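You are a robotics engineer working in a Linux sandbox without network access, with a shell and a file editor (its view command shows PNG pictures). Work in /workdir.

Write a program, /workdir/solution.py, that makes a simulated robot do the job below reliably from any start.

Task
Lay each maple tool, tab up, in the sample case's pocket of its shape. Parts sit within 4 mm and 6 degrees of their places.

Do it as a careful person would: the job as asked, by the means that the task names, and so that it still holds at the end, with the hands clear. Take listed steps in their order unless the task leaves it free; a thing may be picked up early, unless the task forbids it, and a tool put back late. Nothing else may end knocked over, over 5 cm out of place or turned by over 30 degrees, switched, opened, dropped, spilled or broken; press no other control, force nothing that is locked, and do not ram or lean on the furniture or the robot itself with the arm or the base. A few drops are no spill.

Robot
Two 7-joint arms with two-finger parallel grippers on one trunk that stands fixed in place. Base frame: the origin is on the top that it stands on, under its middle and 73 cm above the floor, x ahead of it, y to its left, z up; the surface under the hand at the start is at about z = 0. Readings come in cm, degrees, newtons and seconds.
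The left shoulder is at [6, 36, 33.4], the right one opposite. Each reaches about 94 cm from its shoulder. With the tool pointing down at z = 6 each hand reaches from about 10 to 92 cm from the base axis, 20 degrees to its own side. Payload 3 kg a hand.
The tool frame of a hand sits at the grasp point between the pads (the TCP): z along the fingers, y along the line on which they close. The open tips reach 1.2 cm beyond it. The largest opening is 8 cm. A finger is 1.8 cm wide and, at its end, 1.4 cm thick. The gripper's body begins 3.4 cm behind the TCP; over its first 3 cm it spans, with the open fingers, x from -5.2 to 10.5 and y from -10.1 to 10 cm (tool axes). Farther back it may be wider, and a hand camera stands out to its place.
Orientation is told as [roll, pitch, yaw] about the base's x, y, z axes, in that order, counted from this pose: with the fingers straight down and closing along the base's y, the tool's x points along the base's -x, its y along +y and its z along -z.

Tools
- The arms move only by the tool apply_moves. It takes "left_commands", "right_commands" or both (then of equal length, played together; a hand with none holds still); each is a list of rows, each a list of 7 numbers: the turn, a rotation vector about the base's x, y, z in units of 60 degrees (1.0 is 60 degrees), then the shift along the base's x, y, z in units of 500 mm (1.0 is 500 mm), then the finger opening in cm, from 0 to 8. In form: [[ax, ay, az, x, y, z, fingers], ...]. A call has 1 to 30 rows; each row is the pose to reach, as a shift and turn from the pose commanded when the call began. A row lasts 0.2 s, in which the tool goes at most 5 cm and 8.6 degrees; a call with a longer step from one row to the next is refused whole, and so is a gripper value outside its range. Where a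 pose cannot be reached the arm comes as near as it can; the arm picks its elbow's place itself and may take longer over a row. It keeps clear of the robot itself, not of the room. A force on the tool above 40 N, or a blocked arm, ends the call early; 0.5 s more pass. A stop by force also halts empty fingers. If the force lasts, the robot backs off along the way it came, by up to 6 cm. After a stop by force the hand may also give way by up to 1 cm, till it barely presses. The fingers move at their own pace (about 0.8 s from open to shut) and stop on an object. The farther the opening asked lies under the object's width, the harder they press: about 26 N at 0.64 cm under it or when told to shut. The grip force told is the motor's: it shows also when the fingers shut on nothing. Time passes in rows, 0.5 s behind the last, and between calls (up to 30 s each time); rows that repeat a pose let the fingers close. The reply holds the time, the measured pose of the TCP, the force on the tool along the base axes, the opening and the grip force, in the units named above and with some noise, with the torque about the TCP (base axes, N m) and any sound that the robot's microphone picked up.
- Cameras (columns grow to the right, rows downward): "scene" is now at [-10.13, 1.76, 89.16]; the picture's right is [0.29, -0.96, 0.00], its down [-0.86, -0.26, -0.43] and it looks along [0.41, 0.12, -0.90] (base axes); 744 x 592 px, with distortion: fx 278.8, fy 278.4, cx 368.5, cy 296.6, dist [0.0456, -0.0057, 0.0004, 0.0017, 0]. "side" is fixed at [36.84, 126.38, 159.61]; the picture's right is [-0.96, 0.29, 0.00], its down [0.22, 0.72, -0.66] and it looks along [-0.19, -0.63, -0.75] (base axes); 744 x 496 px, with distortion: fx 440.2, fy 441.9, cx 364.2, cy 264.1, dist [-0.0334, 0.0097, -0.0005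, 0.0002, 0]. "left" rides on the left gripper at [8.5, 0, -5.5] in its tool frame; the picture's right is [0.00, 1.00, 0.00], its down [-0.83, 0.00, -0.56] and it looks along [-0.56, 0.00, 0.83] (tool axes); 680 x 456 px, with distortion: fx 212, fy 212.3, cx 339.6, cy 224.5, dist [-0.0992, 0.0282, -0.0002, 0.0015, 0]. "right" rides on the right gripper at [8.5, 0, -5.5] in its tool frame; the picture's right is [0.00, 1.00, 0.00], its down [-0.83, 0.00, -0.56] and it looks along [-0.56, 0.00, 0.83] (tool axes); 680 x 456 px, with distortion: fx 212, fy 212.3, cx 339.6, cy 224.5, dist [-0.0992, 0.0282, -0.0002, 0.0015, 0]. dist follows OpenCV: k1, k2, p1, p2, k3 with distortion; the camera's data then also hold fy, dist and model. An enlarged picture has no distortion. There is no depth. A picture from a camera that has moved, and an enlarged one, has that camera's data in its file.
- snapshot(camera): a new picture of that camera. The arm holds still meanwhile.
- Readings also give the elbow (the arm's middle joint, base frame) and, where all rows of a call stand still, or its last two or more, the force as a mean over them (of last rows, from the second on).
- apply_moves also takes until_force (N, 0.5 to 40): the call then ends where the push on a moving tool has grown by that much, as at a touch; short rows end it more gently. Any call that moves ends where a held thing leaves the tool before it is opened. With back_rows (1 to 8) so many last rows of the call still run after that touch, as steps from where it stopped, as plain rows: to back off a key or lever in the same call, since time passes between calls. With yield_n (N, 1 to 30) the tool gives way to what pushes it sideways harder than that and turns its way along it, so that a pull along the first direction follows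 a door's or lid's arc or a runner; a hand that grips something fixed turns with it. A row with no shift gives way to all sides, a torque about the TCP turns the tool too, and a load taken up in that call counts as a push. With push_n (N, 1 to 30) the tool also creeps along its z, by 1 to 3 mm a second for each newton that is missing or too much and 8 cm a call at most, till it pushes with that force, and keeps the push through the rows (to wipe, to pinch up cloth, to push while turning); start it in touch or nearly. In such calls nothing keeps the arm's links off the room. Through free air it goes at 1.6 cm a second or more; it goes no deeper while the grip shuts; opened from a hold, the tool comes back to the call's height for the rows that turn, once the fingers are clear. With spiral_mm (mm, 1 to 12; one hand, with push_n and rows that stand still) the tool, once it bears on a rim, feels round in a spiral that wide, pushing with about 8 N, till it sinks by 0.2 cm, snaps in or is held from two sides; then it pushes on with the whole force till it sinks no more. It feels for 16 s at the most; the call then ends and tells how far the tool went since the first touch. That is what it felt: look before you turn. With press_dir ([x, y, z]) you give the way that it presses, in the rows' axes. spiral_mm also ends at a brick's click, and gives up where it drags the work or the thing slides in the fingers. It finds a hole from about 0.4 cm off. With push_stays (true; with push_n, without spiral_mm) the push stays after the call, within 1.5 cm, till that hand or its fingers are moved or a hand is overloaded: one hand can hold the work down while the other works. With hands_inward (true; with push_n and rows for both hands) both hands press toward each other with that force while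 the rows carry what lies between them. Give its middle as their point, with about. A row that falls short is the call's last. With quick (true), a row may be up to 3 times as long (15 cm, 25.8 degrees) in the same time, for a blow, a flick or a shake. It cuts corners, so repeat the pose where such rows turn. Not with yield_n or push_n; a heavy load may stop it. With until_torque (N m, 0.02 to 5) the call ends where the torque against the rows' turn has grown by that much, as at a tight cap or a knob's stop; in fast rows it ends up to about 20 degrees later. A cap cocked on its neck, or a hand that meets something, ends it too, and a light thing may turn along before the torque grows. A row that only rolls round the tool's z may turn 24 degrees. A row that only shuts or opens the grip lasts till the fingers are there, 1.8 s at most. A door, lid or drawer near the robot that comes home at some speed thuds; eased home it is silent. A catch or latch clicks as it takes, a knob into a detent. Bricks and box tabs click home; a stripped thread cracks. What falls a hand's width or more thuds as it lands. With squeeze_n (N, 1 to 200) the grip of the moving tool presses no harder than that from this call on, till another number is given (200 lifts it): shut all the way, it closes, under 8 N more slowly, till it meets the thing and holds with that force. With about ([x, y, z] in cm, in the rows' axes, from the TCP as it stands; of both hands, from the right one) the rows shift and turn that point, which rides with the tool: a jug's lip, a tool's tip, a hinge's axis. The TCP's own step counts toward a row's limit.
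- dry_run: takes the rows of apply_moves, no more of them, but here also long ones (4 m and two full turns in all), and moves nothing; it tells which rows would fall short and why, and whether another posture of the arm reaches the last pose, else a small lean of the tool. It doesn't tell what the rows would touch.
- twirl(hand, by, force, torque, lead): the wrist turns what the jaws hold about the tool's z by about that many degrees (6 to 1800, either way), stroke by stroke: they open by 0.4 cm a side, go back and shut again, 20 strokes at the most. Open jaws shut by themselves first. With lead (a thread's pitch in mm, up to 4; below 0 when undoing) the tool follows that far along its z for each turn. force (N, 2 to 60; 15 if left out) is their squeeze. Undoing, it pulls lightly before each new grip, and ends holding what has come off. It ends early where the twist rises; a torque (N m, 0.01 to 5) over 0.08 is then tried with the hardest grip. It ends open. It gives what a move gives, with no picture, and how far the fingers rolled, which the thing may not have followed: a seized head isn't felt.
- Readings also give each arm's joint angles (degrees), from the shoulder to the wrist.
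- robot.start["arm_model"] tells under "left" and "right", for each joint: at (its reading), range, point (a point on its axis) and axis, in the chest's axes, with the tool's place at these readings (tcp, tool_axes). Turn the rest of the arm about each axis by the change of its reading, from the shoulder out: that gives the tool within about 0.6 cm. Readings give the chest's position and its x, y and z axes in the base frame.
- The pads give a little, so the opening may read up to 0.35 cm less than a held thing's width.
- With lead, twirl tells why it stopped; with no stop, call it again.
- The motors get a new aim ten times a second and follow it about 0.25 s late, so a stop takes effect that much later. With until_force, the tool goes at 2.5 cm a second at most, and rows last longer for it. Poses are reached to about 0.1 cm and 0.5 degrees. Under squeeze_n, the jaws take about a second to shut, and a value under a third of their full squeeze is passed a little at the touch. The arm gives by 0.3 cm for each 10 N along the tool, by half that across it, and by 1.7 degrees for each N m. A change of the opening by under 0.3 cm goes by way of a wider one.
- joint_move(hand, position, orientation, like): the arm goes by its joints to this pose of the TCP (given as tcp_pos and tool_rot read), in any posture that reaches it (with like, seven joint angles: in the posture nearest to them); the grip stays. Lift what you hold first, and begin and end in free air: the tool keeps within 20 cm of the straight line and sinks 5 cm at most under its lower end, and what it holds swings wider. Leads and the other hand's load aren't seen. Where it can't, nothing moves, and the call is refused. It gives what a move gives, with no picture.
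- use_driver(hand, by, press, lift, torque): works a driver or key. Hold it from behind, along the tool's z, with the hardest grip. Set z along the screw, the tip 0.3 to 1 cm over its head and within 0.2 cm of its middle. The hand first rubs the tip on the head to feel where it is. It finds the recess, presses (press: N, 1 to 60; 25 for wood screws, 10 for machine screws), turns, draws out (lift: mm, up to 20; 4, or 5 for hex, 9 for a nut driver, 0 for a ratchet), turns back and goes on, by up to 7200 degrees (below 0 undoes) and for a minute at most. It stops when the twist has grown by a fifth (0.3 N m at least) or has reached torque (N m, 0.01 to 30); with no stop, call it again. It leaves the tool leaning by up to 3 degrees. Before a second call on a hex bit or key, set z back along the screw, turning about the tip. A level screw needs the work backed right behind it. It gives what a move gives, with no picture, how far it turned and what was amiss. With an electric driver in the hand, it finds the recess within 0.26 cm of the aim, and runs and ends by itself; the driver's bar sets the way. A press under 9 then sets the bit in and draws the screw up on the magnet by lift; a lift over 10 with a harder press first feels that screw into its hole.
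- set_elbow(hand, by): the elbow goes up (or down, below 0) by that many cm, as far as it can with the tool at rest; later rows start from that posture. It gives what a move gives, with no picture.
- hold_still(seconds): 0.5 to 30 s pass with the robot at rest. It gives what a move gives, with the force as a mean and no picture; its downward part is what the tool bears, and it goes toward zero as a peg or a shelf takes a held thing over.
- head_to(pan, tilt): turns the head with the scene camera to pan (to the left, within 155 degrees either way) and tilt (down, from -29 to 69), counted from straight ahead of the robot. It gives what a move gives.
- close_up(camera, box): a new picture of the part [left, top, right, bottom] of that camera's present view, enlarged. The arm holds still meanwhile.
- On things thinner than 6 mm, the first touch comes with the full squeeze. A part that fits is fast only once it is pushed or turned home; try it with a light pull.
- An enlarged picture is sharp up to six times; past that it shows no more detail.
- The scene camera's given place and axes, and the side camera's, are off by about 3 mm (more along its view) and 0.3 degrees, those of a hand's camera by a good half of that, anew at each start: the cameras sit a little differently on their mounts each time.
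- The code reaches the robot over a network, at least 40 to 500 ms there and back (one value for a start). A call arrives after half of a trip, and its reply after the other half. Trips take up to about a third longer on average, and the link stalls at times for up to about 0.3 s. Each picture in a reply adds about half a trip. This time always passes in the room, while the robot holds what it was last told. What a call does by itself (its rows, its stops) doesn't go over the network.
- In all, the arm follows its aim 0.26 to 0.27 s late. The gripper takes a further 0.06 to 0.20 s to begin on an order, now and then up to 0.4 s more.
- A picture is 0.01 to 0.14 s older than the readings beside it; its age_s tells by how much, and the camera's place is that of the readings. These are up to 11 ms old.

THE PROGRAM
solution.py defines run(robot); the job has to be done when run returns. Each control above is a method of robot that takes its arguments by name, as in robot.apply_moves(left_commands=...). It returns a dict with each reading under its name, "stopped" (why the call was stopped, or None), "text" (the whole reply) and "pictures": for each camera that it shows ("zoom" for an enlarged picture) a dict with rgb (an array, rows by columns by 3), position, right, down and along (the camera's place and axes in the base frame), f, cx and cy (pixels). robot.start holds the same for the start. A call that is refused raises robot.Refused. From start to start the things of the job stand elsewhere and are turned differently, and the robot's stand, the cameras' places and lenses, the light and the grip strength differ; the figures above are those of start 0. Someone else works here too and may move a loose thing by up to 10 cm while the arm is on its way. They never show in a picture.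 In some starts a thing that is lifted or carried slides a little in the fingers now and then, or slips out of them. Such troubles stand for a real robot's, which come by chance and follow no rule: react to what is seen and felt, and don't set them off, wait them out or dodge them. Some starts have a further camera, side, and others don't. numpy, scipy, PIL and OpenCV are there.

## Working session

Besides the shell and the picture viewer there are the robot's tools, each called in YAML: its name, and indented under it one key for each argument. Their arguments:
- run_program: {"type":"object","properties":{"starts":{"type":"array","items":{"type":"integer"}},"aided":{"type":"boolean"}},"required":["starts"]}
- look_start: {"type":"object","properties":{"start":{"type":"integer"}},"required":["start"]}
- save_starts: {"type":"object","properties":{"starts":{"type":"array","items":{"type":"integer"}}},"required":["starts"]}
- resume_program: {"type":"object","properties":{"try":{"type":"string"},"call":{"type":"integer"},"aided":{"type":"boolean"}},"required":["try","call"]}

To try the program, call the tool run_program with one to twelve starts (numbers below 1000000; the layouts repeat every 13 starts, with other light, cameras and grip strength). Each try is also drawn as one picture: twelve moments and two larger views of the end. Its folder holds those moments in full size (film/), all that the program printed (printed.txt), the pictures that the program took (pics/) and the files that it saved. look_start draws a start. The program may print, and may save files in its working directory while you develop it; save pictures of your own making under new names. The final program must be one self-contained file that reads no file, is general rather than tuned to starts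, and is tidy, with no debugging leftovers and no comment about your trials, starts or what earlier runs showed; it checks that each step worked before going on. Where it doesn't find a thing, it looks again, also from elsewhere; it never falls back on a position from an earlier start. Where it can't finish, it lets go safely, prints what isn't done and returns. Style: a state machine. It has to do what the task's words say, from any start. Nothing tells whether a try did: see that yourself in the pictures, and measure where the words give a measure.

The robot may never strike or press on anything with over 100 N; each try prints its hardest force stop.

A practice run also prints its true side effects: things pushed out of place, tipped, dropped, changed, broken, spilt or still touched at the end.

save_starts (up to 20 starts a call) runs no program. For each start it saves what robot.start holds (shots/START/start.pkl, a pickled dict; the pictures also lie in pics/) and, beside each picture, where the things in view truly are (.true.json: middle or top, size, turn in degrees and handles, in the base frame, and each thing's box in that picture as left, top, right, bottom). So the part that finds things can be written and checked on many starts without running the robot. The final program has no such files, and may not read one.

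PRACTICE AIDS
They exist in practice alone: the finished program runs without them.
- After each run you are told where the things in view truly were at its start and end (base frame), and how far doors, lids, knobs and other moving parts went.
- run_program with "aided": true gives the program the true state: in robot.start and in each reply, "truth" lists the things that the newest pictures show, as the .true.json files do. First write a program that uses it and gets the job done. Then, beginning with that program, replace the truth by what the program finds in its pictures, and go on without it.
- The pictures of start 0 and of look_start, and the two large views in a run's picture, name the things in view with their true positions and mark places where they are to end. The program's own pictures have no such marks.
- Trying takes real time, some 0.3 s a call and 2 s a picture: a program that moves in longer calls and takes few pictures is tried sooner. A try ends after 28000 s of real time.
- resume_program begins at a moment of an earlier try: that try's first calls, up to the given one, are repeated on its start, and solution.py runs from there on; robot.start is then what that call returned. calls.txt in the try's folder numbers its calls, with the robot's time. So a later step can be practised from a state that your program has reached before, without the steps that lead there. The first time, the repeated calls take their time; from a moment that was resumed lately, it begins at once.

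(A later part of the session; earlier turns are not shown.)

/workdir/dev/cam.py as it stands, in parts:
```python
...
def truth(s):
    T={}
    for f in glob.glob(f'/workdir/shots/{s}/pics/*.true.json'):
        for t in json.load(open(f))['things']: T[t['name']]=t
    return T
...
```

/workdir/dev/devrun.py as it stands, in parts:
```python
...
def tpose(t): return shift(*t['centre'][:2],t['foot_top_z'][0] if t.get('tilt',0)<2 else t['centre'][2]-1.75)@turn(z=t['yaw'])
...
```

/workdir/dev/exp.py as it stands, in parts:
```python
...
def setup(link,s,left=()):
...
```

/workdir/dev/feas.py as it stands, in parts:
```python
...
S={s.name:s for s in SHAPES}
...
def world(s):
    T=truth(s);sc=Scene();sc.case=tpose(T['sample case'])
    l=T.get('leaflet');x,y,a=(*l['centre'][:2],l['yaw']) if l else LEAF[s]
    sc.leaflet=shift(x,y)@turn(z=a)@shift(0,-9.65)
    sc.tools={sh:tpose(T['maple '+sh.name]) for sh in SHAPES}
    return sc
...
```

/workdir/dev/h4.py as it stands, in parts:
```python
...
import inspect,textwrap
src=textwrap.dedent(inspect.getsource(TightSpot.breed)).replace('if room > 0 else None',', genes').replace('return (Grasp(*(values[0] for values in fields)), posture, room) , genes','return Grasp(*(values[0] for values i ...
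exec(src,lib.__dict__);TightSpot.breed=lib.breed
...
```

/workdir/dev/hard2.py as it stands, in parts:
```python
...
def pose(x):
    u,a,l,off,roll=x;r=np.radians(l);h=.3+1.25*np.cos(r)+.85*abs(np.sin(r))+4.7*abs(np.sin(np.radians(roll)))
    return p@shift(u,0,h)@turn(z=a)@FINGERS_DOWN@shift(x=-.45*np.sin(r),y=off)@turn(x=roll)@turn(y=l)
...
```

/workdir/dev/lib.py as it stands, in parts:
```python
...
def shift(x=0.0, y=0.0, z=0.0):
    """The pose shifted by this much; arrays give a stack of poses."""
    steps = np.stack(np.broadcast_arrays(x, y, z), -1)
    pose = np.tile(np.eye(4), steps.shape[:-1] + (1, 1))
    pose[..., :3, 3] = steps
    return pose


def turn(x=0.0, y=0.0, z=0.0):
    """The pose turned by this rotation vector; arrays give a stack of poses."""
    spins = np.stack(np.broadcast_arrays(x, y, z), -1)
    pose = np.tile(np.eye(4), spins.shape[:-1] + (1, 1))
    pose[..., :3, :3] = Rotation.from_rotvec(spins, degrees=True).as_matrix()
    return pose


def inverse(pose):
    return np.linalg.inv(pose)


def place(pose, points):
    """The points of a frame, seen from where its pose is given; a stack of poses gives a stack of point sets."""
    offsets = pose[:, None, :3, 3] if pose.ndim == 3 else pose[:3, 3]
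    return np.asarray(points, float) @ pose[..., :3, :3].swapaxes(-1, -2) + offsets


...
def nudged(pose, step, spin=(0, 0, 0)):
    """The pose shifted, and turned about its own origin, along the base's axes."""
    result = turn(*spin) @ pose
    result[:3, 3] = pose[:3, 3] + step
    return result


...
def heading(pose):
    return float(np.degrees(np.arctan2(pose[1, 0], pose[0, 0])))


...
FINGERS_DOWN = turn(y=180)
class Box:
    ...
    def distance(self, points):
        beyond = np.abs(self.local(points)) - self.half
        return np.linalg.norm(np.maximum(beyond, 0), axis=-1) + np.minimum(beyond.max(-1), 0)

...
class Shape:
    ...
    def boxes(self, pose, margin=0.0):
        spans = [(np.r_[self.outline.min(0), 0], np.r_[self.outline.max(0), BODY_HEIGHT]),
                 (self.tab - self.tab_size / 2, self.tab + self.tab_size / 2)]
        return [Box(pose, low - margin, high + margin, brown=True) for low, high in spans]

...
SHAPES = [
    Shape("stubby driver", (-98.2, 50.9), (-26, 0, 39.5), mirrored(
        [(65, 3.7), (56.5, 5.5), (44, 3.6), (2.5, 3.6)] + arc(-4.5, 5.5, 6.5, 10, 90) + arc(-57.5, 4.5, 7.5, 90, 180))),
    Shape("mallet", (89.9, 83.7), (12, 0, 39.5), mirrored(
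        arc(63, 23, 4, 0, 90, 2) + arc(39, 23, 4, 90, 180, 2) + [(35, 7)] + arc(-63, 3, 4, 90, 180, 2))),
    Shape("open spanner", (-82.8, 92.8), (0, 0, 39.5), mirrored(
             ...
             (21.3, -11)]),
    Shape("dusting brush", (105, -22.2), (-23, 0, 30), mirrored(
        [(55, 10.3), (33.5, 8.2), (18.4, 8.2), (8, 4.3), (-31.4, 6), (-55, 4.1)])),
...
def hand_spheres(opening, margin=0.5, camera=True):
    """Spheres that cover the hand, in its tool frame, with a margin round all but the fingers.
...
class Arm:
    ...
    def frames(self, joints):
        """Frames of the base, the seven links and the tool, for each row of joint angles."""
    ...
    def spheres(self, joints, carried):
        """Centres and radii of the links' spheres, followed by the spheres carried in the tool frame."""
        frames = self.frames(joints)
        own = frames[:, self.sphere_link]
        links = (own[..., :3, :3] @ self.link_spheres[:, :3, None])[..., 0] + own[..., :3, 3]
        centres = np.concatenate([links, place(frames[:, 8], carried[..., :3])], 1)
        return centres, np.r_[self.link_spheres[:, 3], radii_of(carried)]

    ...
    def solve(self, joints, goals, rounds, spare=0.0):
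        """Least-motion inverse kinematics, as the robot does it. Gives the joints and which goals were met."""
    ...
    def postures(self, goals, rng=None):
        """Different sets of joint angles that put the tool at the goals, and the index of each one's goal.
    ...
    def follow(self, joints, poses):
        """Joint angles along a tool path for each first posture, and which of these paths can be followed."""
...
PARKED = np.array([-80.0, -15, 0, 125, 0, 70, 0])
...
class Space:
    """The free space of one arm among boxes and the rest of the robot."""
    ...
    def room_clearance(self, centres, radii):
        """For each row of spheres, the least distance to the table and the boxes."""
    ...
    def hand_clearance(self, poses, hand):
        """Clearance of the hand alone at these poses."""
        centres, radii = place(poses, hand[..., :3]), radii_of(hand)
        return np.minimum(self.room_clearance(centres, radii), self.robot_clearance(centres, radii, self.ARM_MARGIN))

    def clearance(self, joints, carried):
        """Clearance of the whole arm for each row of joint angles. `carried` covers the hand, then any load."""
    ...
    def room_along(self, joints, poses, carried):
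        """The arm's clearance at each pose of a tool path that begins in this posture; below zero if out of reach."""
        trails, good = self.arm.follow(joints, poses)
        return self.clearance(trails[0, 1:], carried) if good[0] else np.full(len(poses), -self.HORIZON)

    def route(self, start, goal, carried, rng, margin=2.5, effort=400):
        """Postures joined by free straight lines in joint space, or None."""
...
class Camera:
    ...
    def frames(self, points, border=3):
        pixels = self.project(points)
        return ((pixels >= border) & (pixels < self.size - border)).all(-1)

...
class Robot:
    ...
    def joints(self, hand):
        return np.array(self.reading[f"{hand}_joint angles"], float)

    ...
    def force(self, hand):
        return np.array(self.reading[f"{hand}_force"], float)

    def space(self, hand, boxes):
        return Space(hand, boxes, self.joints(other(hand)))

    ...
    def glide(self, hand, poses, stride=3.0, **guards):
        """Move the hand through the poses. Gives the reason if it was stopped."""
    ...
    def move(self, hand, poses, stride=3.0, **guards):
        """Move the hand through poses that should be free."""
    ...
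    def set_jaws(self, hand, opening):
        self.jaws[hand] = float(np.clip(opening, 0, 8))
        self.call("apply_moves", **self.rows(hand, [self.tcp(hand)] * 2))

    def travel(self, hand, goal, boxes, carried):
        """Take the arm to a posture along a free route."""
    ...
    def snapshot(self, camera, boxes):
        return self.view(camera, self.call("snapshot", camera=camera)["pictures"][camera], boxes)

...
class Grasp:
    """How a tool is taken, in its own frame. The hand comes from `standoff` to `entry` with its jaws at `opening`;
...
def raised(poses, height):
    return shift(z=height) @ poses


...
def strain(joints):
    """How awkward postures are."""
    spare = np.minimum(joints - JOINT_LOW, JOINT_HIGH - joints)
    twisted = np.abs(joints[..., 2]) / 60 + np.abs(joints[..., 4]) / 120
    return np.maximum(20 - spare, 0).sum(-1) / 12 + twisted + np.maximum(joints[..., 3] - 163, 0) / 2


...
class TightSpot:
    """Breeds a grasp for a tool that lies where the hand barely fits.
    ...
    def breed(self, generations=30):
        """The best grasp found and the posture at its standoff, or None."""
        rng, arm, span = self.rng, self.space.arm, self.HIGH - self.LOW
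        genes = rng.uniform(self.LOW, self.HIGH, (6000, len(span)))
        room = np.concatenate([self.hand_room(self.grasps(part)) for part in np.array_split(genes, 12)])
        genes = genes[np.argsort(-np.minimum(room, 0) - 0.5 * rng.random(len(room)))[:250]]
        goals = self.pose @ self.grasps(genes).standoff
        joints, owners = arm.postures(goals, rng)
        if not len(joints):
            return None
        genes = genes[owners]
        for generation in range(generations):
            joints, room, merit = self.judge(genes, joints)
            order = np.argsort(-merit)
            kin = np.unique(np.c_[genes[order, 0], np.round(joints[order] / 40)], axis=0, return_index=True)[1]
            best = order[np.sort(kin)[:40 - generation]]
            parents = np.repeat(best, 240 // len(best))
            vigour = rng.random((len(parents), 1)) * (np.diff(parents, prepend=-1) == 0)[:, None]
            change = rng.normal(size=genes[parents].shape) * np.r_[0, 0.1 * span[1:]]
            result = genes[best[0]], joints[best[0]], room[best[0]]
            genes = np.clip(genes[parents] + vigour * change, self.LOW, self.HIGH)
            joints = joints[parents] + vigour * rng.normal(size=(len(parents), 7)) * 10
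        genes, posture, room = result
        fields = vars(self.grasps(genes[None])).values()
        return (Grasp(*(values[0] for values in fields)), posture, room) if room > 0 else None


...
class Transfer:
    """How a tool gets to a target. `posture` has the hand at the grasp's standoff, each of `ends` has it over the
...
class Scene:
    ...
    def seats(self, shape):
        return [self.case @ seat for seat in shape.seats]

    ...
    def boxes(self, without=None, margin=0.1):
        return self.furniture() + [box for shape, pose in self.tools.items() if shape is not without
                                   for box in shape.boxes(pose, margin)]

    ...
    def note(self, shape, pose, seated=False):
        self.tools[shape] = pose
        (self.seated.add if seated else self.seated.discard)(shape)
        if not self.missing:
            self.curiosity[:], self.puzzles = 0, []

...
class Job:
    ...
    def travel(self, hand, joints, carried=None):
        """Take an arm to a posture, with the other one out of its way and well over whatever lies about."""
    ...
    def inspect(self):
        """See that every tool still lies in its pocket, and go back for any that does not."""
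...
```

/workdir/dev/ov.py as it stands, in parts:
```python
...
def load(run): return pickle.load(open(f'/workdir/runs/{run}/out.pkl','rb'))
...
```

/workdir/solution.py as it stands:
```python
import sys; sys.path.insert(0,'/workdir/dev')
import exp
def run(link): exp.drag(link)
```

```bash
cd /workdir && grep -h "# rim" runs/015_start14/log.txt | cut -c1-120 | head -20; python - <<'E'
import sys;sys.path.insert(0,'dev')
from ov import *
for run in ('015_start14','014_start14'):
    O=load(run);print(run,O[-1]['leaflet'][:3,3],heading(O[-1]['leaflet']),[ (k,v['centre'],v['yaw']) for k,v in O[-1]['truth'].items() if 'leaf' in k])
from cam import truth
for s in range(13): print(s,[(v['centre'],v['yaw'],v.get('size')) for k,v in truth(s).items() if 'leaf' in k],truth(s)['sample case']['centre'])
E
```

```text
   # rim 1736 [32.28 -9.85 -0.09] -90.18 mount [-0. -0. -0.  0.  0. -0.] 0.97
   # rim 362 [ 53.98 -52.76  -0.  ] -92.15 mount [ 0. -0. -0.  0.  0. -0.] 0.45
   # rim 1736 [32.53 -9.99  0.  ] -90.07 mount [-0.02  0.03  0.24 -0.13 -0.18  0.09] 0.94
   # rim 1736 [ 32.53 -10.     0.  ] -89.91 mount [-0.12 -0.12  0.06 -0.    0.22 -0.09] 0.98
   # rim 1736 [ 32.53 -10.     0.  ] -89.99 mount [-0.02  0.    0.23 -0.15 -0.16  0.02] 0.93
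   # rim 1736 [ 32.53 -10.     0.  ] -89.99 mount [-0.11 -0.1   0.07  0.    0.2  -0.03] 0.98
   # rim 1736 [ 32.53 -10.     0.  ] -89.99 mount [-0.16 -0.02 -0.32  0.13  0.15 -0.22] 1.0
   # rim 1736 [ 32.53 -10.     0.  ] -89.99 mount [-0. -0. -0.  0.  0. -0.] 1.0
   # rim 362 [ 54.78 -53.28  -0.  ] -92.5 mount [ 0. -0. -0.  0.  0. -0.] 0.95
   # rim 1736 [ 32.53 -10.    -0.  ] -89.98 mount [-0. -0. -0.  0.  0. -0.] 0.99
   # rim 362 [ 54.77 -53.27  -0.  ] -92.5 mount [ 0. -0. -0.  0.  0. -0.] 0.95
   # rim 1736 [ 32.53 -10.     0.01] -89.98 mount [-0.  0.  0. -0. -0.  0.] 0.9
   # rim 362 [ 54.78 -53.27  -0.  ] -92.5 mount [ 0. -0. -0.  0.  0. -0.] 0.95
   # rim 1736 [ 32.53 -10.     0.01] -89.98 mount [-0.  0.  0. -0. -0.  0.] 0.9
   # rim 362 [ 54.78 -53.27  -0.  ] -92.5 mount [ 0. -0. -0.  0.  0. -0.] 0.95
015_start14 [ 54.78 -53.27  -0.  ] -92.4969780705364 [('leaflet', [64.4, -53.6, 13.3], -92.0)]
014_start14 [ 54.71 -53.31  -0.  ] -92.55480148253282 [('leaflet', [64.4, -53.6, 13.3], -92.0)]
0 [] [32.5, 20.0, 3.2]
1 [([64.4, -53.7, 13.3], -93.0, [42.0, 19.3, 26.5])] [32.5, -10.0, 3.2]
2 [([64.3, -22.1, 13.3], -89.0, [42.0, 19.3, 26.5])] [32.5, 20.0, 3.2]
3 [] [32.5, 10.0, 3.2]
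4 [] [32.5, 0.0, 3.2]
5 [] [27.5, -5.0, 3.2]
6 [([65.1, -58.6, 13.3], -90.0, [42.0, 19.3, 26.5])] [32.5, -20.0, 3.2]
7 [([66.6, -24.8, 13.3], -91.0, [42.0, 19.3, 26.5])] [32.5, 20.0, 3.2]
8 [] [32.5, 0.0, 3.2]
9 [] [32.5, 0.0, 3.2]
10 [([65.8, -13.0, 13.3], -89.0, [42.0, 19.3, 26.5])] [32.5, 20.0, 3.2]
11 [] [32.5, 0.0, 3.2]
12 [([61.1, -48.1, 13.3], -83.0, [42.0, 19.3, 26.5])] [32.5, -10.0, 3.2]
```

```bash
cd /workdir/dev && cat > h6.py <<'E'
from feas import *
import lib,inspect,textwrap
s,n=1,'dusting brush'
sc=world(s);sh=S[n]
for o in SHAPES:
    if o is not sh: sc.tools[o]=sc.seats(o)[0]
src=textwrap.dedent(inspect.getsource(TightSpot.breed)).replace('return (Grasp(*(values[0] for values in fields)), posture, room) if room > 0 else None','return Grasp(*(values[0] for values in fields)), posture, room, genes')
exec(src,lib.__dict__);TightSpot.breed=lib.breed
class Press(TightSpot):
    LOW,HIGH=np.array([0,-45,-180,0,-40,0,-0.3]),np.array([1,75,180,8,40,1,1])
    ROOM_ENOUGH=1.5
    def __init__(s,*a):
        super().__init__(*a);s.sites=np.array([(u,v,1.5) for u in np.arange(0.5,5.1,.5) for v in (0,)])
    def grasps(s,genes):
        c,lean,spin,op,roll,_,way=genes.T;p=s.sites[(c*.9999*len(s.sites)).astype(int)]
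        R=turn(z=spin)@FINGERS_DOWN@turn(x=roll)@turn(y=lean)
        side=np.where(R[:,2,1]<0,1,-1)
        tip=np.c_[-0.6*np.tanh(R[:,2,0]*10),side*(op/2+0.7+0.4*np.tanh(np.abs(R[:,2,1])*10)),np.full(len(p),1.2)]
        e=shift(*p.T)@R@shift(*-tip.T)
        st=e@turn(y=-way*lean)@shift(z=-4)@turn(y=way*lean)
        return Grasp(e,op,np.abs(lean)/12+np.abs(roll)/12,e,st,op)
    def hand_room(s,g):
        hand=hand_spheres(g.opening)
        return np.min([s.space.hand_clearance(s.pose@p,hand) for p in (g.entry,g.standoff)],0)+0
NAMES=['foam','latch','w1','w2','w3','w4','lid','handle','wall','board','foot','wedge1','wedge2']
h='right'
for seed in range(int(sys.argv[1]),10,2):
    rng=np.random.default_rng(seed);t0=time.time()
    sp=Space(h,sc.boxes(without=sh));T=Press(sp,sh,sc.tools[sh],rng);r=T.breed()
    if r is None: print(h,None);continue
    g,J,room,ge=r;site=T.sites[int(ge[0]*.9999*len(T.sites))]
    HS=hand_spheres(g.opening);J2=sp.arm.follow(J,[sc.tools[sh]@g.entry])[0][0,-1]
    C,r=sp.arm.spheres(J2,HS);link=np.r_[sp.arm.sphere_link,np.full(len(HS),8)]
    D=np.array([b.distance(C[0])-r-(link<7) for b in sp.boxes[:13]]);o=np.argsort(D.ravel())[:3]
    print(h,round(room,2),'site',site,'lean,spin,op,roll,-,way',ge[1:].round(1),J.round(),[(NAMES[k//len(r)],int(link[k%len(r)]),round(float(D.ravel()[k]),1)) for k in o],round(time.time()-t0),flush=True)
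E
export OMP_NUM_THREADS=1 OPENBLAS_NUM_THREADS=1; python h6.py 0 > r1.txt 2>&1 & python h6.py 1 > r2.txt 2>&1; wait; cat r1.txt r2.txt
```

```text
right -0.06 site [2.5 0.  1.5] lean,spin,op,roll,-,way [  9.3  53.7   0.5 -30.8   0.4  -0.2] [-71.  61.  65. 130. -40.  43.  20.] [('lid', 8, -0.1), ('lid', 8, -0.0), ('lid', 8, -0.0)] 3
right -0.02 site [1.5 0.  1.5] lean,spin,op,roll,-,way [ 14.4  50.1   0.7 -37.2   0.7   0.3] [-68.  57.  62. 130. -21.  41.   7.] [('lid', 8, -0.0), ('lid', 8, 0.0), ('foot', 8, 0.1)] 3
right -0.2 site [3.5 0.  1.5] lean,spin,op,roll,-,way [  7.5  58.5   0.2 -20.    0.7  -0.2] [-70.  66.  69. 128. -57.  53.  32.] [('lid', 8, -0.2), ('board', 8, -0.2), ('lid', 8, -0.0)] 3
right 0.11 site [5.  0.  1.5] lean,spin,op,roll,-,way [ -16.5 -136.1    4.9   17.4    0.4    0.1] [ 108.  -90. -100.  120.  -71.   76. -128.] [('lid', 5, 0.1), ('lid', 8, 0.1), ('board', 8, 0.2)] 4
right -0.17 site [3.  0.  1.5] lean,spin,op,roll,-,way [  9.9  55.    0.  -24.8   0.4   0.6] [-76.  77.  73. 127. -62.  59.  35.] [('lid', 8, -0.2), ('board', 8, -0.1), ('board', 8, 0.1)] 4
right -0.04 site [3.  0.  1.5] lean,spin,op,roll,-,way [ -23.8 -146.1    5.7   19.2    0.4   -0. ] [ 109.  -94.  -99.  118.  -68.   77. -121.] [('lid', 8, -0.0), ('board', 6, 0.0), ('lid', 8, 0.1)] 4
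right 0.04 site [4.  0.  1.5] lean,spin,op,roll,-,way [ -21.5 -143.7    6.    18.3    0.9    0.4] [ 108.  -94.  -98.  119.  -70.   79. -121.] [('board', 6, 0.0), ('board', 7, 0.1), ('lid', 5, 0.1)] 3
right -0.1 site [2.5 0.  1.5] lean,spin,op,roll,-,way [ 11.6  52.5   0.  -29.2   1.    0.6] [-70.  59.  64. 130. -38.  44.  20.] [('lid', 8, -0.1), ('board', 8, -0.1), ('board', 8, 0.0)] 4
right -0.06 site [4.5 0.  1.5] lean,spin,op,roll,-,way [ -19.  -134.     3.9   19.8    0.4    0.6] [ -70.   79.   75.  120.  -59.   69. -136.] [('board', 8, -0.1), ('board', 8, -0.0), ('board', 8, -0.0)] 4
right -0.06 site [4.5 0.  1.5] lean,spin,op,roll,-,way [ -19.8 -136.2    7.3   26.1    0.3    0.5] [ -72.   81.   75.  121.  -55.   65. -138.] [('board', 8, -0.1), ('board', 8, 0.0), ('board', 7, 0.0)] 4
```

```bash
cd /workdir/dev && cat > h7.py <<'E'
from feas import *
import lib,inspect,textwrap
s,n=1,'dusting brush'
sc=world(s);sh=S[n];p=sc.tools[sh]
for o in SHAPES:
    if o is not sh: sc.tools[o]=sc.seats(o)[0]
TightSpot.LOW=np.array([0,-40,-50,-1,-1,0,-0.3]);TightSpot.HIGH=np.array([1,75,50,1,1,1,1])
src=textwrap.dedent(inspect.getsource(TightSpot.breed)).replace('return (Grasp(*(values[0] for values in fields)), posture, room) if room > 0 else None','return Grasp(*(values[0] for values in fields)), posture, room, genes')
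exec(src,lib.__dict__);TightSpot.breed=lib.breed
h='right'
def prof(sp,rt,car):
    if rt is None: return None
    line=np.vstack([np.linspace(a,b,int(np.abs(b-a).max()/1)+2) for a,b in zip(rt,rt[1:])]);c=sp.clearance(line,car)
    return len(rt),round(c.min(),2),int((c<0).sum()),int((c<1).sum())
for seed in range(int(sys.argv[1]),10,2):
    rng=np.random.default_rng(seed);t0=time.time()
    sp=Space(h,sc.boxes(without=sh));T=TightSpot(sp,sh,p,rng);r=T.breed()
    g,J,room,ge=r;site=T.sites[int(ge[0]*.9999*len(T.sites))]
    t1=time.time();rin=sp.route(PARKED,J,hand_spheres(g.opening),rng);t2=time.time()
    tr=Transfer(h,sh,g,J,None,None);goal=np.array([-10.,10,0,135,0,55,J[6]])
    rout=sp.route(J,goal,tr.load,rng)
    print(round(room,2),site[[0,2]],ge[1:].round(1),J.round(),'in',prof(sp,rin,hand_spheres(g.opening)),round(t2-t1,1),'load',sp.clearance(J,tr.load).round(2),'out',prof(sp,rout,tr.load),round(time.time()-t2,1),flush=True)
E
export OMP_NUM_THREADS=1 OPENBLAS_NUM_THREADS=1; python h7.py 0 > r1.txt 2>&1 & python h7.py 1 > r2.txt 2>&1; wait; cat r1.txt r2.txt
```

```text
-0.63 [  3.7 180. ] [-13.5 -24.8   0.3   0.4   0.1  -0.2] [ 123.  -42. -126.  135.  -44.   30.  -69.] in (4, np.float64(-0.63), 4, 28) 0.6 load [-0.6] out (3, np.float64(-0.63), 14, 27) 0.2
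-0.59 [4.3 0. ] [ 12.2 -23.4  -0.1   0.9   0.4   0.8] [-60.  50.  60. 129. -50.  42. 115.] in None 1.3 load [-0.5] out None 1.7
-0.56 [  3.7 180. ] [-13.7 -25.9   0.3  -0.6   0.3  -0.1] [-57.  42.  54. 134. -41.  32. -70.] in None 1.3 load [-0.5] out None 1.7
-0.45 [4.9 0. ] [ 10.1 -24.2  -0.2   0.5   0.5   0.4] [-58.  45.  57. 131. -49.  38. 115.] in None 1.5 load [-0.4] out None 1.8
-0.47 [3.7 0. ] [ 14.7 -24.7  -0.    0.5   0.7   0.9] [-61.  51.  61. 130. -49.  42. 115.] in None 1.5 load [-0.5] out (6, np.float64(-0.47), 20, 35) 1.8
-0.59 [  4.3 180. ] [-12.  -25.2   0.4   0.    0.3   0.9] [-62.  49.  60. 133. -56.  37. -60.] in (4, np.float64(-0.58), 24, 37) 1.0 load [-0.6] out (5, np.float64(-0.58), 11, 31) 1.0
-0.4 [3.2 0. ] [ 16.9 -24.2   0.3   0.7   0.5   0.7] [ 117.  -55. -117.  129.  -51.   43.  115.] in (4, np.float64(-0.36), 14, 29) 0.2 load [-0.4] out (4, np.float64(-0.59), 17, 25) 0.4
-0.49 [  3.7 180. ] [-12.9 -25.4   0.3  -0.5   0.9   0.2] [-67.  59.  67. 130. -61.  50. -57.] in (4, np.float64(-0.43), 15, 23) 0.5 load [-0.4] out None 1.8
-0.39 [4.3 0. ] [ 12.1 -24.1   0.2   0.2   0.9   0.5] [-60.  48.  59. 130. -50.  39. 115.] in None 1.4 load [-0.4] out None 1.8
-0.46 [  3.7 180. ] [-12.6 -26.8   0.3  -0.6   0.8   0.5] [-61.  50.  61. 130. -50.  43. -62.] in None 1.4 load [-0.4] out None 1.9
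```

```bash
cd /workdir && cat >> dev/exp.py <<'E'
def drag2(link):
    link,J=setup(link,1,['dusting brush']);R=J.robot;n='pliers';sh=S[n];h='right'
    rng=np.random.default_rng(0)
    T=lambda s:print(s,R.tcp(h)[:3,3],R.force(h),link.T['maple '+n]['centre'],link.T['maple '+n]['yaw'],link.T['maple '+n]['tilt'])
    for roll,lean,way,F in ((0,0,[0,-4,0],4),(25,10,[3,-3,0],4),(25,10,[-4,0,0],2)):
        p=tpose(link.T['maple '+n]);J.scene.note(sh,p);sp=Space(h,J.scene.boxes(without=sh))
        c=place(p,[4.0,0,1.5]);best=[];R.set_jaws(h,0.5)
        for spin in range(0,360,15):
            M=turn(z=spin)@FINGERS_DOWN@turn(x=roll)@turn(y=lean);side=1 if M[2,1]<0 else -1
            tip=np.array([-0.6*np.tanh(M[2,0]*10),side*(.25+0.7+0.4*np.tanh(abs(M[2,1])*10))*(roll!=0),1.2])
            e=shift(*c)@M@shift(*-tip)
            own=Space(h,sh.boxes(p)[1:]).hand_clearance(e[None],hand_spheres(.5))[0]
            for q in sp.arm.postures(raised(e,4)[None])[0]:
                r=sp.room_along(q,[raised(e,z) for z in(3,1.5,0)]+[nudged(e,np.array(way)*d) for d in (.3,.6,1)],hand_spheres(.5)).min()
                best.append((min(r,own*3,1.2)-strain(q)/20,r,own,e,q))
        _,r,own,e,q=max(best,key=lambda b:b[0]);print(r,own,e[:3,3],heading(e),q)
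        if r<0.3 or own<0.1: return
        J.travel(h,q);R.snapshot(h,[])
        R.move(h,[raised(e,1)]);R.glide(h,[raised(e,-.8)],stride=.2,until_force=2);R.snapshot(h,[]);T('touch')
        R.glide(h,[nudged(R.tcp(h),way)],stride=.5,push_n=F);R.snapshot(h,[]);T('dragged')
        R.move(h,[raised(R.tcp(h),4)]);R.snapshot(h,[]);T('up')
E
sed -i 's/exp.drag(/exp.drag2(/' solution.py
```

```text
(no output)
```

resume_program:
  try: "015_start14"
  call: 559
  aided: true

```text
start 14: the program ran to its end; ended at 1120 s after 35 calls; force stops 1, the hardest at 40 N; side effects: none; picture: runs/018_start14/film.png
truly, at the start (base frame, cm): maple open spanner middle [21.9, -36.5, 1.8], turned 150.0 degrees; maple mallet middle [4.6, 20.1, 1.8], turned -108.0 degrees; maple stubby driver middle [11.6, -50.9, 1.8], turned -120.0 degrees; maple tape measure middle [18.6, 29.6, 1.8], turned 45.0 degrees; maple pliers middle [35.6, -40.7, 1.8], turned -93.0 degrees; maple ring spanner middle [19.5, 16.9, 1.8], turned -31.0 degrees; maple plumb bob middle [35.0, 33.4, 1.8], turned 85.0 degrees; maple dusting brush middle [52.8, -25.3, 1.8], turned -55.0 degrees; maple magnifier middle [36.8, -59.6, 1.8], turned -59.0 degrees; maple clamp middle [14.2, -3.1, 1.8], turned 96.0 degrees; maple try square middle [41.9, 14.9, 1.8], turned -79.0 degrees; maple angle key middle [24.1, -51.1, 1.8], turned -122.0 degrees; maple pocket level middle [59.0, -4.3, 1.8], turned -92.0 degrees; sample case lid middle [51.9, -10.0, 18.5], turned to 102.0 degrees (shut 0.0, open 102.0); sample case middle [32.5, -10.0, 3.2], turned -90.0 degrees; sample case latch middle [18.0, -10.0, 3.7], turned to 125.0 degrees (shut 0.0, open 125.0)
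truly, at the end (base frame, cm): maple open spanner middle [41.8, -1.7, 6.4], turned -90.0 degrees; maple mallet middle [40.9, -19.1, 6.4], turned -91.0 degrees; maple stubby driver middle [37.6, -0.3, 6.4], turned -90.0 degrees; maple tape measure middle [35.6, -10.0, 6.4], turned -90.0 degrees; maple pliers middle [41.1, -40.6, 1.8], turned -83.0 degrees; maple ring spanner middle [33.7, -0.1, 6.4], turned -90.0 degrees; maple plumb bob middle [31.1, -9.7, 6.4], turned -90.0 degrees; maple dusting brush middle [52.8, -25.3, 1.8], turned -55.0 degrees; maple magnifier middle [28.6, 0.9, 6.4], turned -91.0 degrees; maple clamp middle [26.6, -10.5, 6.4], turned -90.0 degrees; maple try square middle [25.6, -20.9, 6.4], turned -90.0 degrees; maple angle key middle [23.8, 0.5, 6.4], turned -90.0 degrees; maple pocket level middle [23.7, -18.7, 6.4], turned -90.0 degrees; leaflet middle [64.4, -53.6, 13.3], turned -92.0 degrees; sample case middle [32.5, -10.0, 3.2], turned -90.0 degrees; sample case lid middle [51.9, -10.0, 18.5], turned to 102.0 degrees (shut 0.0, open 102.0)
truly, parts that move: sample case lid turns from 0 (shut) to 102 (open) degrees: 102 at the start, 102 to 102 on the way, 102 at the end; sample case latch turns from 0 (shut) to 125 (open) degrees: 125 at the start, 125 to 125 on the way, 125 at the end
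1.4299994319645573 0.5666816108460468 [ 39.3 -39.2   2.7] 120.00000000000001 [ -5.4   4.9   0.  166.7   0.    8.4  54.6]
touch [ 39.4 -39.1   2.6] [ 0.2  0.7 -0.1] [38.7, -35.2, 1.7] -81.0 0
dragged [ 39.4 -42.2   2.6] [ 0.3  0.  -1.3] [38.8, -37.8, 1.7] -82.0 0
up [ 39.3 -42.2   6.6] [1.1 0.1 0.5] [38.8, -37.8, 1.8] -82.0 0
1.568560755533129 0.41420551105345726 [ 38.6 -41.6   3.2] 100.73825264960118 [ -9.5  10.3   0.  149.8  -1.1  46.6  68.7]
touch [ 38.6 -41.7   3.4] [ 0.2 -0.2  1.3] [38.8, -37.7, 1.7] -82.0 0
dragged [ 41.6 -44.5   3.3] [-0.9  1.6  8.8] [41.7, -40.6, 1.7] -81.0 0
up [ 41.4 -44.6   7. ] [ 0.5  0.7 -0.3] [41.7, -40.6, 1.8] -81.0 0
1.5685607558216537 0.41226337947139857 [ 41.6 -44.4   3.2] 100.73825264960118 [-12.   14.2  -0.5 143.4  -2.7  49.2  67. ]
touch [ 41.6 -44.4   3.3] [ 0.1 -0.7 -0.1] [41.7, -40.6, 1.7] -81.0 0
dragged [ 37.5 -44.4   3.1] [ 0.6 -0.1 -0.9] [41.1, -40.6, 1.8] -83.0 0
up [ 37.4 -44.3   7.1] [-0.7  0.2  0.5] [41.1, -40.6, 1.8] -83.0 0
```

```bash
cd /workdir && grep -v "snapshot\|joint_move" runs/018_start14/log.txt | sed 's/\[[-0-9., ]*\] \[[-0-9., ]*\] \([0-9.]*\) \[/\1 [/' | cut -c1-330
```

```text
4 1081.6 apply_moves right {'rows': 2, 'last': [0.0, 0.0, 0.0, 0.0, 0.0, 0.0, 0.5]} -> [14.24, -82.76, 39.93] 0.46 [0.9, -0.5, 0.6]  ["right joints allow a turn about the tool's z of: [120.0, -210.0]"]
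8 1088.1 apply_moves right {'rows': 2, 'last': [-0.14, 0.04, 0.1, 0.02, 0.07, -3.0, 0.5]} -> [39.3, -39.05, 3.69] 0.46 [-0.4, 1.0, 0.2]  ["right joints allow a turn about the tool's z of: [110.0, -320.0]"]
9 1090.3 apply_moves right {'rows': 9, 'last': [-0.09, -0.05, 0.1, 0.03, -0.1, -1.79, 0.5], 'until_force': 2} -> [39.38, -39.1, 2.63] 0.46 [0.2, 0.7, -0.1] stopped in row 7 (right hand): the force on the tool changed by as much as was asked; the commanded pose now lies on the row's line, as far along as the tool got ["right join
11 1093.2 apply_moves right {'rows': 9, 'last': [0.0, 0.0, 0.0, 0.0, -4.0, 0.0, 0.5], 'push_n': 4} -> [39.4, -42.18, 2.63] 0.46 [0.3, 0.0, -1.3] stopped in row 9 (right hand): the force on the tool passed its limit at 40 N (the readings are from after the stop); the commanded pose is now the measured one ["right joints allow a t
13 1094.7 apply_moves right {'rows': 2, 'last': [0.0, 0.0, 0.0, 0.0, 0.0, 4.0, 0.5]} -> [39.34, -42.19, 6.57] 0.46 [1.1, 0.1, 0.5]  ["right joints allow a turn about the tool's z of: [120.0, -310.0]", 'stops so far: 1, the hardest at 40 N']
15 1096.3 apply_moves right {'rows': 2, 'last': [0.0, 0.0, 0.0, 0.0, 0.0, 0.0, 0.5]} -> [39.36, -42.19, 6.56] 0.46 [-0.1, -0.1, -0.2]  ["right joints allow a turn about the tool's z of: [120.0, -310.0]", 'stops so far: 1, the hardest at 40 N']
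19 1101.3 apply_moves right {'rows': 1, 'last': [-0.05, 0.03, -0.06, -0.01, 0.01, -2.99, 0.5]} -> [38.6, -41.65, 4.24] 0.46 [-0.7, 0.5, -0.2]  ["right joints allow a turn about the tool's z of: [50.0, -320.0]", 'stops so far: 1, the hardest at 40 N']
20 1103.5 apply_moves right {'rows': 10, 'last': [-0.13, -0.09, 0.03, 0.01, 0.03, -1.81, 0.5], 'until_force': 2} -> [38.61, -41.66, 3.35] 0.47 [0.2, -0.2, 1.3] stopped in row 7 (right hand): the force on the tool changed by as much as was asked; the commanded pose now lies on the row's line, as far along as the tool got ["right 
22 1106.4 apply_moves right {'rows': 9, 'last': [0.0, 0.0, 0.0, 3.0, -3.0, 0.0, 0.5], 'push_n': 4} -> [41.56, -44.54, 3.32] 0.36 [-0.9, 1.6, 8.8]  ["right joints allow a turn about the tool's z of: [90.0, -310.0]", 'stops so far: 1, the hardest at 40 N']
24 1108.0 apply_moves right {'rows': 2, 'last': [0.0, 0.0, 0.0, 0.0, 0.0, 4.0, 0.5]} -> [41.42, -44.61, 7.04] 0.47 [0.5, 0.7, -0.3]  ["right joints allow a turn about the tool's z of: [60.0, -310.0]", 'stops so far: 1, the hardest at 40 N']
26 1109.5 apply_moves right {'rows': 2, 'last': [0.0, 0.0, 0.0, 0.0, 0.0, 0.0, 0.5]} -> [41.44, -44.62, 7.02] 0.47 [-0.5, -0.7, -0.4]  ["right joints allow a turn about the tool's z of: [60.0, -310.0]", 'stops so far: 1, the hardest at 40 N']
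29 1112.6 apply_moves right {'rows': 1, 'last': [-0.15, 0.01, -0.06, 0.05, -0.01, -2.97, 0.5]} -> [41.67, -44.45, 4.35] 0.47 [0.3, 0.5, 0.0]  ["right joints allow a turn about the tool's z of: [90.0, -320.0]", 'stops so far: 1, the hardest at 40 N']
30 1114.7 apply_moves right {'rows': 10, 'last': [-0.15, 0.01, 0.04, -0.09, 0.04, -1.92, 0.5], 'until_force': 2} -> [41.6, -44.4, 3.33] 0.47 [0.1, -0.7, -0.1] stopped in row 7 (right hand): the force on the tool changed by as much as was asked; the commanded pose now lies on the row's line, as far along as the tool got ["right j
32 1117.7 apply_moves right {'rows': 9, 'last': [0.0, 0.0, 0.0, -4.0, 0.0, 0.0, 0.5], 'push_n': 2} -> [37.48, -44.37, 3.11] 0.47 [0.6, -0.1, -0.9]  ["right joints allow a turn about the tool's z of: [100.0, -320.0]", 'stops so far: 1, the hardest at 40 N']
34 1119.3 apply_moves right {'rows': 2, 'last': [0.0, 0.0, 0.0, 0.0, 0.0, 4.0, 0.5]} -> [37.43, -44.32, 7.06] 0.47 [-0.7, 0.2, 0.5]  ["right joints allow a turn about the tool's z of: [50.0, -280.0]", 'stops so far: 1, the hardest at 40 N']
```

```bash
cd /workdir/dev && cat > h8.py <<'E'
exec(open('h7.py').read().split("def prof")[0])
NAMES=['foam','latch','w1','w2','w3','w4','lid','handle','wall','board','foot','wedge1','wedge2']
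for seed in (6,8,9):
    rng=np.random.default_rng(seed)
    sp=Space(h,sc.boxes(without=sh));T=TightSpot(sp,sh,p,rng);g,J,room,ge=T.breed()
    print(round(room,2),ge[1:].round(1),(p@g.entry)[:3,3])
    for nm,J2 in (('entry',sp.arm.follow(J,[p@g.entry])[0][0,-1]),('standoff',J)):
        HS=hand_spheres(g.opening)
        C,r=sp.arm.spheres(J2,HS);link=np.r_[sp.arm.sphere_link,np.full(len(HS),8)];L=np.vstack([sp.arm.link_spheres,HS])
        D=np.array([b.distance(C[0])-r-(link<7) for b in sp.boxes[:13]])
        for k in np.argsort(D.ravel())[:7]: print('   ',nm,NAMES[k//len(r)],link[k%len(r)],L[k%len(r)],C[0][k%len(r)],round(D.ravel()[k],2))
E
python h8.py
```

```text
-0.45 [ 10.1 -24.2  -0.2   0.5   0.5   0.4] [ 55.3 -29.5   2. ]
    entry board 8 [ 0.   5.  -7.   3.2] [ 60.8 -29.7   8.6] -0.45
    entry lid 5 [0.  7.5 0.  5.5] [ 45.4 -32.5  23.3] -0.44
    entry board 8 [ 0.   2.  -7.   3.7] [ 57.8 -30.3   8.8] -0.4
    entry board 8 [  0.    8.  -12.3   3. ] [ 64.1 -30.   13.7] -0.38
    entry lid 6 [ 8.5 -1.   0.   5. ] [ 56.6 -32.9  21.3] -0.29
    entry board 8 [-3.9  0.7 -5.4  2.1] [ 57.1 -34.    6.6] -0.15
    entry board 8 [  0.    5.  -12.3   3. ] [ 61.2 -30.6  13.8] -0.12
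    standoff lid 8 [ 9.1  0.  -6.4  2.8] [ 54.5 -22.1  13.8] -0.44
    standoff board 8 [  0.    8.  -12.3   3. ] [ 64.4 -30.4  17.7] -0.39
    standoff board 8 [ 0.   5.  -7.   3.2] [ 61.  -30.1  12.6] -0.25
    standoff lid 6 [ 8.5 -1.   0.   5. ] [ 56.8 -33.3  25.3] -0.24
    standoff lid 5 [0.  7.5 0.  5.5] [ 45.7 -32.3  27.3] -0.15
    standoff lid 6 [8.5 3.5 0.  5.2] [ 57.2 -34.   29.7] 0.06
    standoff board 8 [ 0.   6.1 -8.8  2.6] [ 62.2 -30.2  14.3] 0.17
-0.47 [ 14.7 -24.7  -0.    0.5   0.7   0.9] [ 55.  -28.6   2.1]
    entry lid 5 [0.  7.5 0.  5.5] [ 45.9 -32.8  23.6] -0.47
    entry board 8 [  0.    8.  -12.3   3. ] [ 64.3 -30.1  13.4] -0.42
    entry board 8 [  0.    5.  -12.3   3. ] [ 61.3 -30.6  13.6] -0.29
    entry board 8 [ 0.   2.  -7.   3.7] [ 57.8 -29.9   8.7] -0.1
    entry board 8 [ 0.   5.  -7.   3.2] [ 60.7 -29.4   8.5] -0.09
    entry board 8 [-3.9  0.7 -5.4  2.1] [ 56.9 -33.5   6.3] -0.06
    entry lid 8 [ 0.  -5.  -7.   3.2] [ 50.9 -31.2   9.2] -0.05
    standoff lid 8 [ 9.1  0.  -6.4  2.8] [ 54.6 -21.4  14.6] -0.47
    standoff lid 5 [0.  7.5 0.  5.5] [ 46.3 -32.5  27.7] -0.34
    standoff lid 8 [ 0.  -2.  -7.   3.7] [ 54.1 -30.6  13. ] -0.28
    standoff board 8 [  0.    8.  -12.3   3. ] [ 64.5 -30.1  17.4] -0.22
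    standoff lid 8 [ 0.  -5.  -7.   3.2] [ 51.2 -31.2  13.2] -0.04
    standoff lid 8 [ 0.  -4.  -5.4  2.6] [ 51.9 -30.6  11.6] -0.02
    standoff lid 6 [ 8.5 -1.   0.   5. ] [ 57.3 -33.5  25.1] 0.12
-0.46 [-12.6 -26.8   0.3  -0.6   0.8   0.5] [ 54.5 -28.6   2.2]
    entry board 8 [ 9.1  0.  -6.4  2.8] [ 56.4 -38.8   6.4] -0.46
    entry lid 8 [ 0.   2.  -7.   3.7] [ 53.4 -30.4   9.2] -0.44
    entry lid 8 [ 0.   5.  -7.   3.2] [ 50.4 -30.8   9.4] -0.41
    entry board 8 [  0.   -8.  -12.3   3. ] [ 63.8 -30.   13.4] -0.39
    entry lid 6 [ 8.5 -1.   0.   5. ] [ 56.6 -32.9  21.3] -0.37
    entry lid 5 [0.  7.5 0.  5.5] [ 45.4 -32.6  23.7] -0.35
    entry wedge1 8 [ 9.1  0.  -6.4  2.8] [ 56.4 -38.8   6.4] -0.31
    standoff lid 8 [ 0.   2.  -7.   3.7] [ 53.8 -30.7  13.1] -0.43
    standoff board 8 [  0.   -8.  -12.3   3. ] [ 64.2 -30.4  17.4] -0.39
    standoff lid 6 [ 8.5 -1.   0.   5. ] [ 57.  -33.2  25.3] -0.26
    standoff lid 5 [0.  7.5 0.  5.5] [ 45.9 -32.5  27.8] -0.1
    standoff lid 8 [ 0.   5.  -7.   3.2] [ 50.8 -31.1  13.4] -0.06
    standoff lid 8 [ 0.   4.  -5.4  2.6] [ 51.6 -30.7  11.8] 0.03
    standoff lid 7 [0.  0.  7.  4.9] [ 56.5 -31.8  19.5] 0.06
```

```bash
cd /workdir && python - <<'E'
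import json,glob,numpy as np
for f in sorted(glob.glob('runs/017_start14/film/*'))[-3:]: print(f)
print(open('runs/017_start14/log.txt').read()[-1500:])
E
ls runs/017_start14/pics
```

```text
runs/017_start14/film/09_1080s.png
runs/017_start14/film/10_1088s.png
runs/017_start14/film/11_1088s.png
 None  
2 None snapshot right {} -> None None None None None  
3 None snapshot scene {} ->  
4 1081.6 apply_moves right {'rows': 2, 'last': [0.0, 0.0, 0.0, 0.0, 0.0, 0.0, 8.0]} -> [14.24, -82.76, 39.93] [0.1, 0.2, -79.9] [-78.5, -14.9, -1.4, 124.9, -0.3, 70.2, 0.1] 7.99 [0.9, -0.5, 0.6]  ["right joints allow a turn about the tool's z of: [120.0, -210.0]"]
5 1084.8 joint_move right {'position': [39.3, -74.5, 22.2], 'orientation': [0.0, 14.9, 2.7], 'like': [-69.4, 7.4, 24.0, 125.5, -16.4, 58.9, -38.1]} -> [39.35, -74.47, 22.29] [0.2, 14.9, 2.5] [-66.9, 7.3, 21.5, 125.4, -15.8, 59.1, -38.3] 7.99 [-0.8, -0.1, 1.0]  
6 1086.7 joint_move right {'position': [56.6, -45.7, 10.9], 'orientation': [8.7, -0.5, 88.1], 'like': [-60.2, 29.7, 49.3, 126.2, -32.4, 47.6, -76.3]} -> [56.66, -45.62, 11.03] [8.6, -0.1, 88.3] [-58.7, 28.6, 47.8, 126.5, -31.3, 47.0, -77.0] 7.99 [0.2, -0.2, -0.1]  
7 1087.9 joint_move right {'position': [57.3, -24.6, 6.8], 'orientation': [-0.0, -9.5, 146.8], 'like': [-50.1, 49.8, 60.0, 123.0, -50.8, 49.4, -103.8]} -> [56.91, -44.52, 10.89] [7.8, -1.2, 91.5] [-58.5, 29.1, 48.6, 126.8, -31.6, 46.0, -79.2] 7.99 [-0.6, -0.3, 0.7] stopped (right hand): the force on the tool passed its limit at 40 N (the readings are from after the stop); the commanded pose is now the measured one ['stops so far: 1, the hardest at 40 N', 'stopped (right hand): the force on the tool passed its limit at 40 N (the readings are from after the stop); the commanded pose is now the measured one']

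617_scene.json
617_scene.png
618_left.json
618_left.png
619_right.json
619_right.png
620_scene.json
620_scene.png
```

```bash
cd /workdir/dev && cat > h9.py <<'E'
exec(open('h6.py').read().split("NAMES=")[0])
h='right';p=sc.tools[sh]
def prof(sp,rt,car):
    if rt is None: return None
    line=np.vstack([np.linspace(a,b,int(np.abs(b-a).max()/1)+2) for a,b in zip(rt,rt[1:])]);c=sp.clearance(line,car)
    return len(rt),float(round(c.min(),2)),int((c<0).sum()),int((c<1).sum())
for seed in range(int(sys.argv[1]),10,2):
    rng=np.random.default_rng(seed);t0=time.time()
    sp=Space(h,sc.boxes(without=sh));T=Press(sp,sh,sc.tools[sh],rng);g,J,room,ge=T.breed()
    e=p@g.entry;J2=sp.arm.follow(J,[e])[0][0,-1]
    A=np.radians(np.arange(0,360,10));D=np.arange(1,16)
    poses=shift(np.outer(D,np.cos(A)).ravel(),np.outer(D,np.sin(A)).ravel()).reshape(len(D),len(A),4,4)@e
    tr,good=sp.arm.follow(np.tile(J2,(len(A),1)),poses)
    HS=hand_spheres(g.opening)
    c=sp.clearance(tr[:,1:].reshape(-1,7),HS[:-10]).reshape(len(A),-1)
    tool=place((poses@inverse(g.entry)).reshape(-1,4,4),sh.spheres[:,:3]+UP);ct=sp.room_clearance(tool,np.full(tool.shape[1],.1)).reshape(len(D),-1).T
    ok=np.minimum.accumulate(np.minimum(c-min(room,0)+.15,ct-.2),1)>0
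    sc_=np.where(ok,c,-9);a,d=np.unravel_index(sc_.argmax(),sc_.shape)
    print(round(room,2),ge[1:].round(),'dir',a*10,'len',d+1,'end room',sc_[a,d].round(1),'maxlen',ok.sum(1).max(),ok.sum(1).argmax()*10,'route',prof(sp,sp.route(PARKED,J,HS,rng),HS),flush=True)
E
export OMP_NUM_THREADS=1 OPENBLAS_NUM_THREADS=1; python h9.py 0 > r1.txt 2>&1 & python h9.py 1 > r2.txt 2>&1; wait; cat r1.txt r2.txt
```

```text
-0.06 [  9.  54.   0. -31.   0.  -0.] dir 0 len 1 end room -9.0 maxlen 0 0 route (3, -0.2, 11, 17)
-0.02 [ 14.  50.   1. -37.   1.   0.] dir 0 len 1 end room -9.0 maxlen 0 0 route (3, -0.25, 11, 16)
-0.2 [  8.  58.   0. -20.   1.  -0.] dir 260 len 1 end room -0.2 maxlen 1 260 route (3, -0.24, 9, 18)
0.11 [ -17. -136.    5.   17.    0.    0.] dir 260 len 1 end room -0.0 maxlen 1 250 route (4, 0.11, 0, 13)
-0.17 [ 10.  55.   0. -25.   0.   1.] dir 240 len 1 end room -0.2 maxlen 1 230 route (3, -0.07, 7, 19)
-0.04 [ -24. -146.    6.   19.    0.   -0.] dir 270 len 1 end room -0.1 maxlen 1 270 route (3, 0.17, 0, 16)
0.04 [ -22. -144.    6.   18.    1.    0.] dir 250 len 1 end room -0.0 maxlen 1 250 route (5, 0.05, 0, 19)
-0.1 [ 12.  53.   0. -29.   1.   1.] dir 230 len 1 end room -0.2 maxlen 1 230 route (3, -0.15, 7, 15)
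-0.06 [ -19. -134.    4.   20.    0.    1.] dir 250 len 1 end room -0.2 maxlen 1 250 route (4, -0.03, 1, 11)
-0.06 [ -20. -136.    7.   26.    0.    1.] dir 260 len 1 end room -0.0 maxlen 1 100 route None
```

```bash
cd /workdir/dev && cat > h10.py <<'E'
exec(open('h7.py').read().split("def prof")[0])
def way_out(space,joints,carried,rng,enough=1.2,width=24,brood=12):
    arm=space.arm;first=arm.tcp(joints)[:3,3]
    trails,least=joints[None,None],space.clearance(joints,carried)
    for step in range(50):
        parents=np.repeat(np.arange(len(trails)),width*brood//len(trails))
        last=trails[parents,-1];vig=rng.random((len(last),1))
        goals=arm.frames(last)[:,8]@turn(*(vig*rng.normal(size=(len(last),3))*2).T)
        goals[:,:3,3]+=vig*rng.normal(size=(len(last),3))*.5+rng.random((len(last),1))*UP
        J,met=arm.solve(last+vig*rng.normal(size=last.shape)*2,goals,6,spare=3.)
        room=np.where(met,space.clearance(J,carried),-9);low=np.minimum(least[parents],room)
        best=np.argsort(-(4*low+room+0.15*np.linalg.norm(goals[:,:3,3]-first,axis=1)))[:width]
        trails,least=np.concatenate([trails[parents[best]],J[best,None]],1),low[best]
        if room[best[0]]>enough: return trails[0]
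    return None
def show(sp,t,car):
    if t is None: return None
    line=np.vstack([np.linspace(a,b,4) for a,b in zip(t,t[1:])]);c=sp.clearance(line,car)
    return len(t),float(round(c.min(),2)),(sp.arm.tcp(t[-1])[:3,3]-sp.arm.tcp(t[0])[:3,3]).round()
Space.LINK_MARGIN=float(sys.argv[2])
for seed in range(int(sys.argv[1]),10,2):
    rng=np.random.default_rng(seed)
    sp=Space(h,sc.boxes(without=sh));T=TightSpot(sp,sh,p,rng);g,J,room,ge=T.breed()
    t0=time.time();HS=hand_spheres(g.opening);tr=Transfer(h,sh,g,J,None,None)
    print(round(room,2),ge[1:].round(1),J.round(),'in',show(sp,way_out(sp,J,HS,rng),HS),'out',show(sp,way_out(sp,J,tr.load,rng),tr.load),round(time.time()-t0,1),flush=True)
E
export OMP_NUM_THREADS=1 OPENBLAS_NUM_THREADS=1; python h10.py 0 0.6 > r1.txt 2>&1 & python h10.py 1 0.6 > r2.txt 2>&1; wait; cat r1.txt r2.txt
```

```text
-0.57 [ 11.1 -26.8   0.1  -0.1   0.3  -0.3] [-48.  35.  47. 135. -34.  26. 107.] in (19, -0.54, array([ 7., -1., 18.])) out (20, -0.53, array([ 5., -2., 18.])) 0.8
-0.59 [-13.2 -27.3   0.1  -0.    0.    0.4] [-61.  48.  58. 133. -53.  34. -60.] in (14, -0.52, array([ 5., -0., 12.])) out (12, -0.52, array([ 5., -0., 12.])) 0.6
-0.46 [-11.1 -26.2   0.3   0.9   0.1  -0.2] [-59.  44.  56. 134. -51.  32. -63.] in (14, -0.4, array([ 5.,  1., 13.])) out (15, -0.4, array([ 5.,  1., 12.])) 0.6
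-0.35 [  9.1 -25.   -0.    0.3   0.3   0.2] [-53.  41.  53. 132. -45.  33. 114.] in (18, -0.34, array([ 6.,  1., 17.])) out (19, -0.34, array([ 5.,  0., 16.])) 0.8
-0.34 [ 11.3 -25.1   0.2   0.2   1.    0.9] [-57.  44.  56. 131. -46.  36. 114.] in (17, -0.34, array([ 6., -1., 14.])) out (16, -0.34, array([ 7., -1., 14.])) 0.7
-0.49 [-11.3 -25.8   0.4  -0.4   0.2   0.7] [-72.  68.  70. 131. -74.  54. -51.] in (12, -0.49, array([ 4., -0., 12.])) out (12, -0.49, array([ 5., -0., 11.])) 0.5
-0.52 [ 16.9 -25.3   0.4   0.3   0.5   0.8] [-58.  46.  57. 132. -41.  34. 109.] in (18, -0.52, array([ 6., -1., 12.])) out (16, -0.52, array([ 5., -1., 13.])) 0.7
-0.51 [ -9.4 -25.1   0.6   0.2   0.   -0.3] [-59.  44.  57. 134. -53.  34. -62.] in (14, -0.51, array([ 5.,  0., 12.])) out (14, -0.51, array([ 4.,  1., 12.])) 0.6
-0.27 [ 11.5 -24.9   0.1   0.3   0.9   0.5] [-58.  46.  58. 130. -48.  38. 115.] in (17, -0.27, array([ 5.,  0., 12.])) out (16, -0.28, array([ 6.,  0., 14.])) 0.7
-0.29 [-8.6 50.   0.5  0.8  0.8  0.9] [ -68.   70.   73.  125.  -71.   66. -128.] in (14, -0.29, array([4., 1., 9.])) out (12, -0.29, array([ 3.,  0., 10.])) 0.6
```

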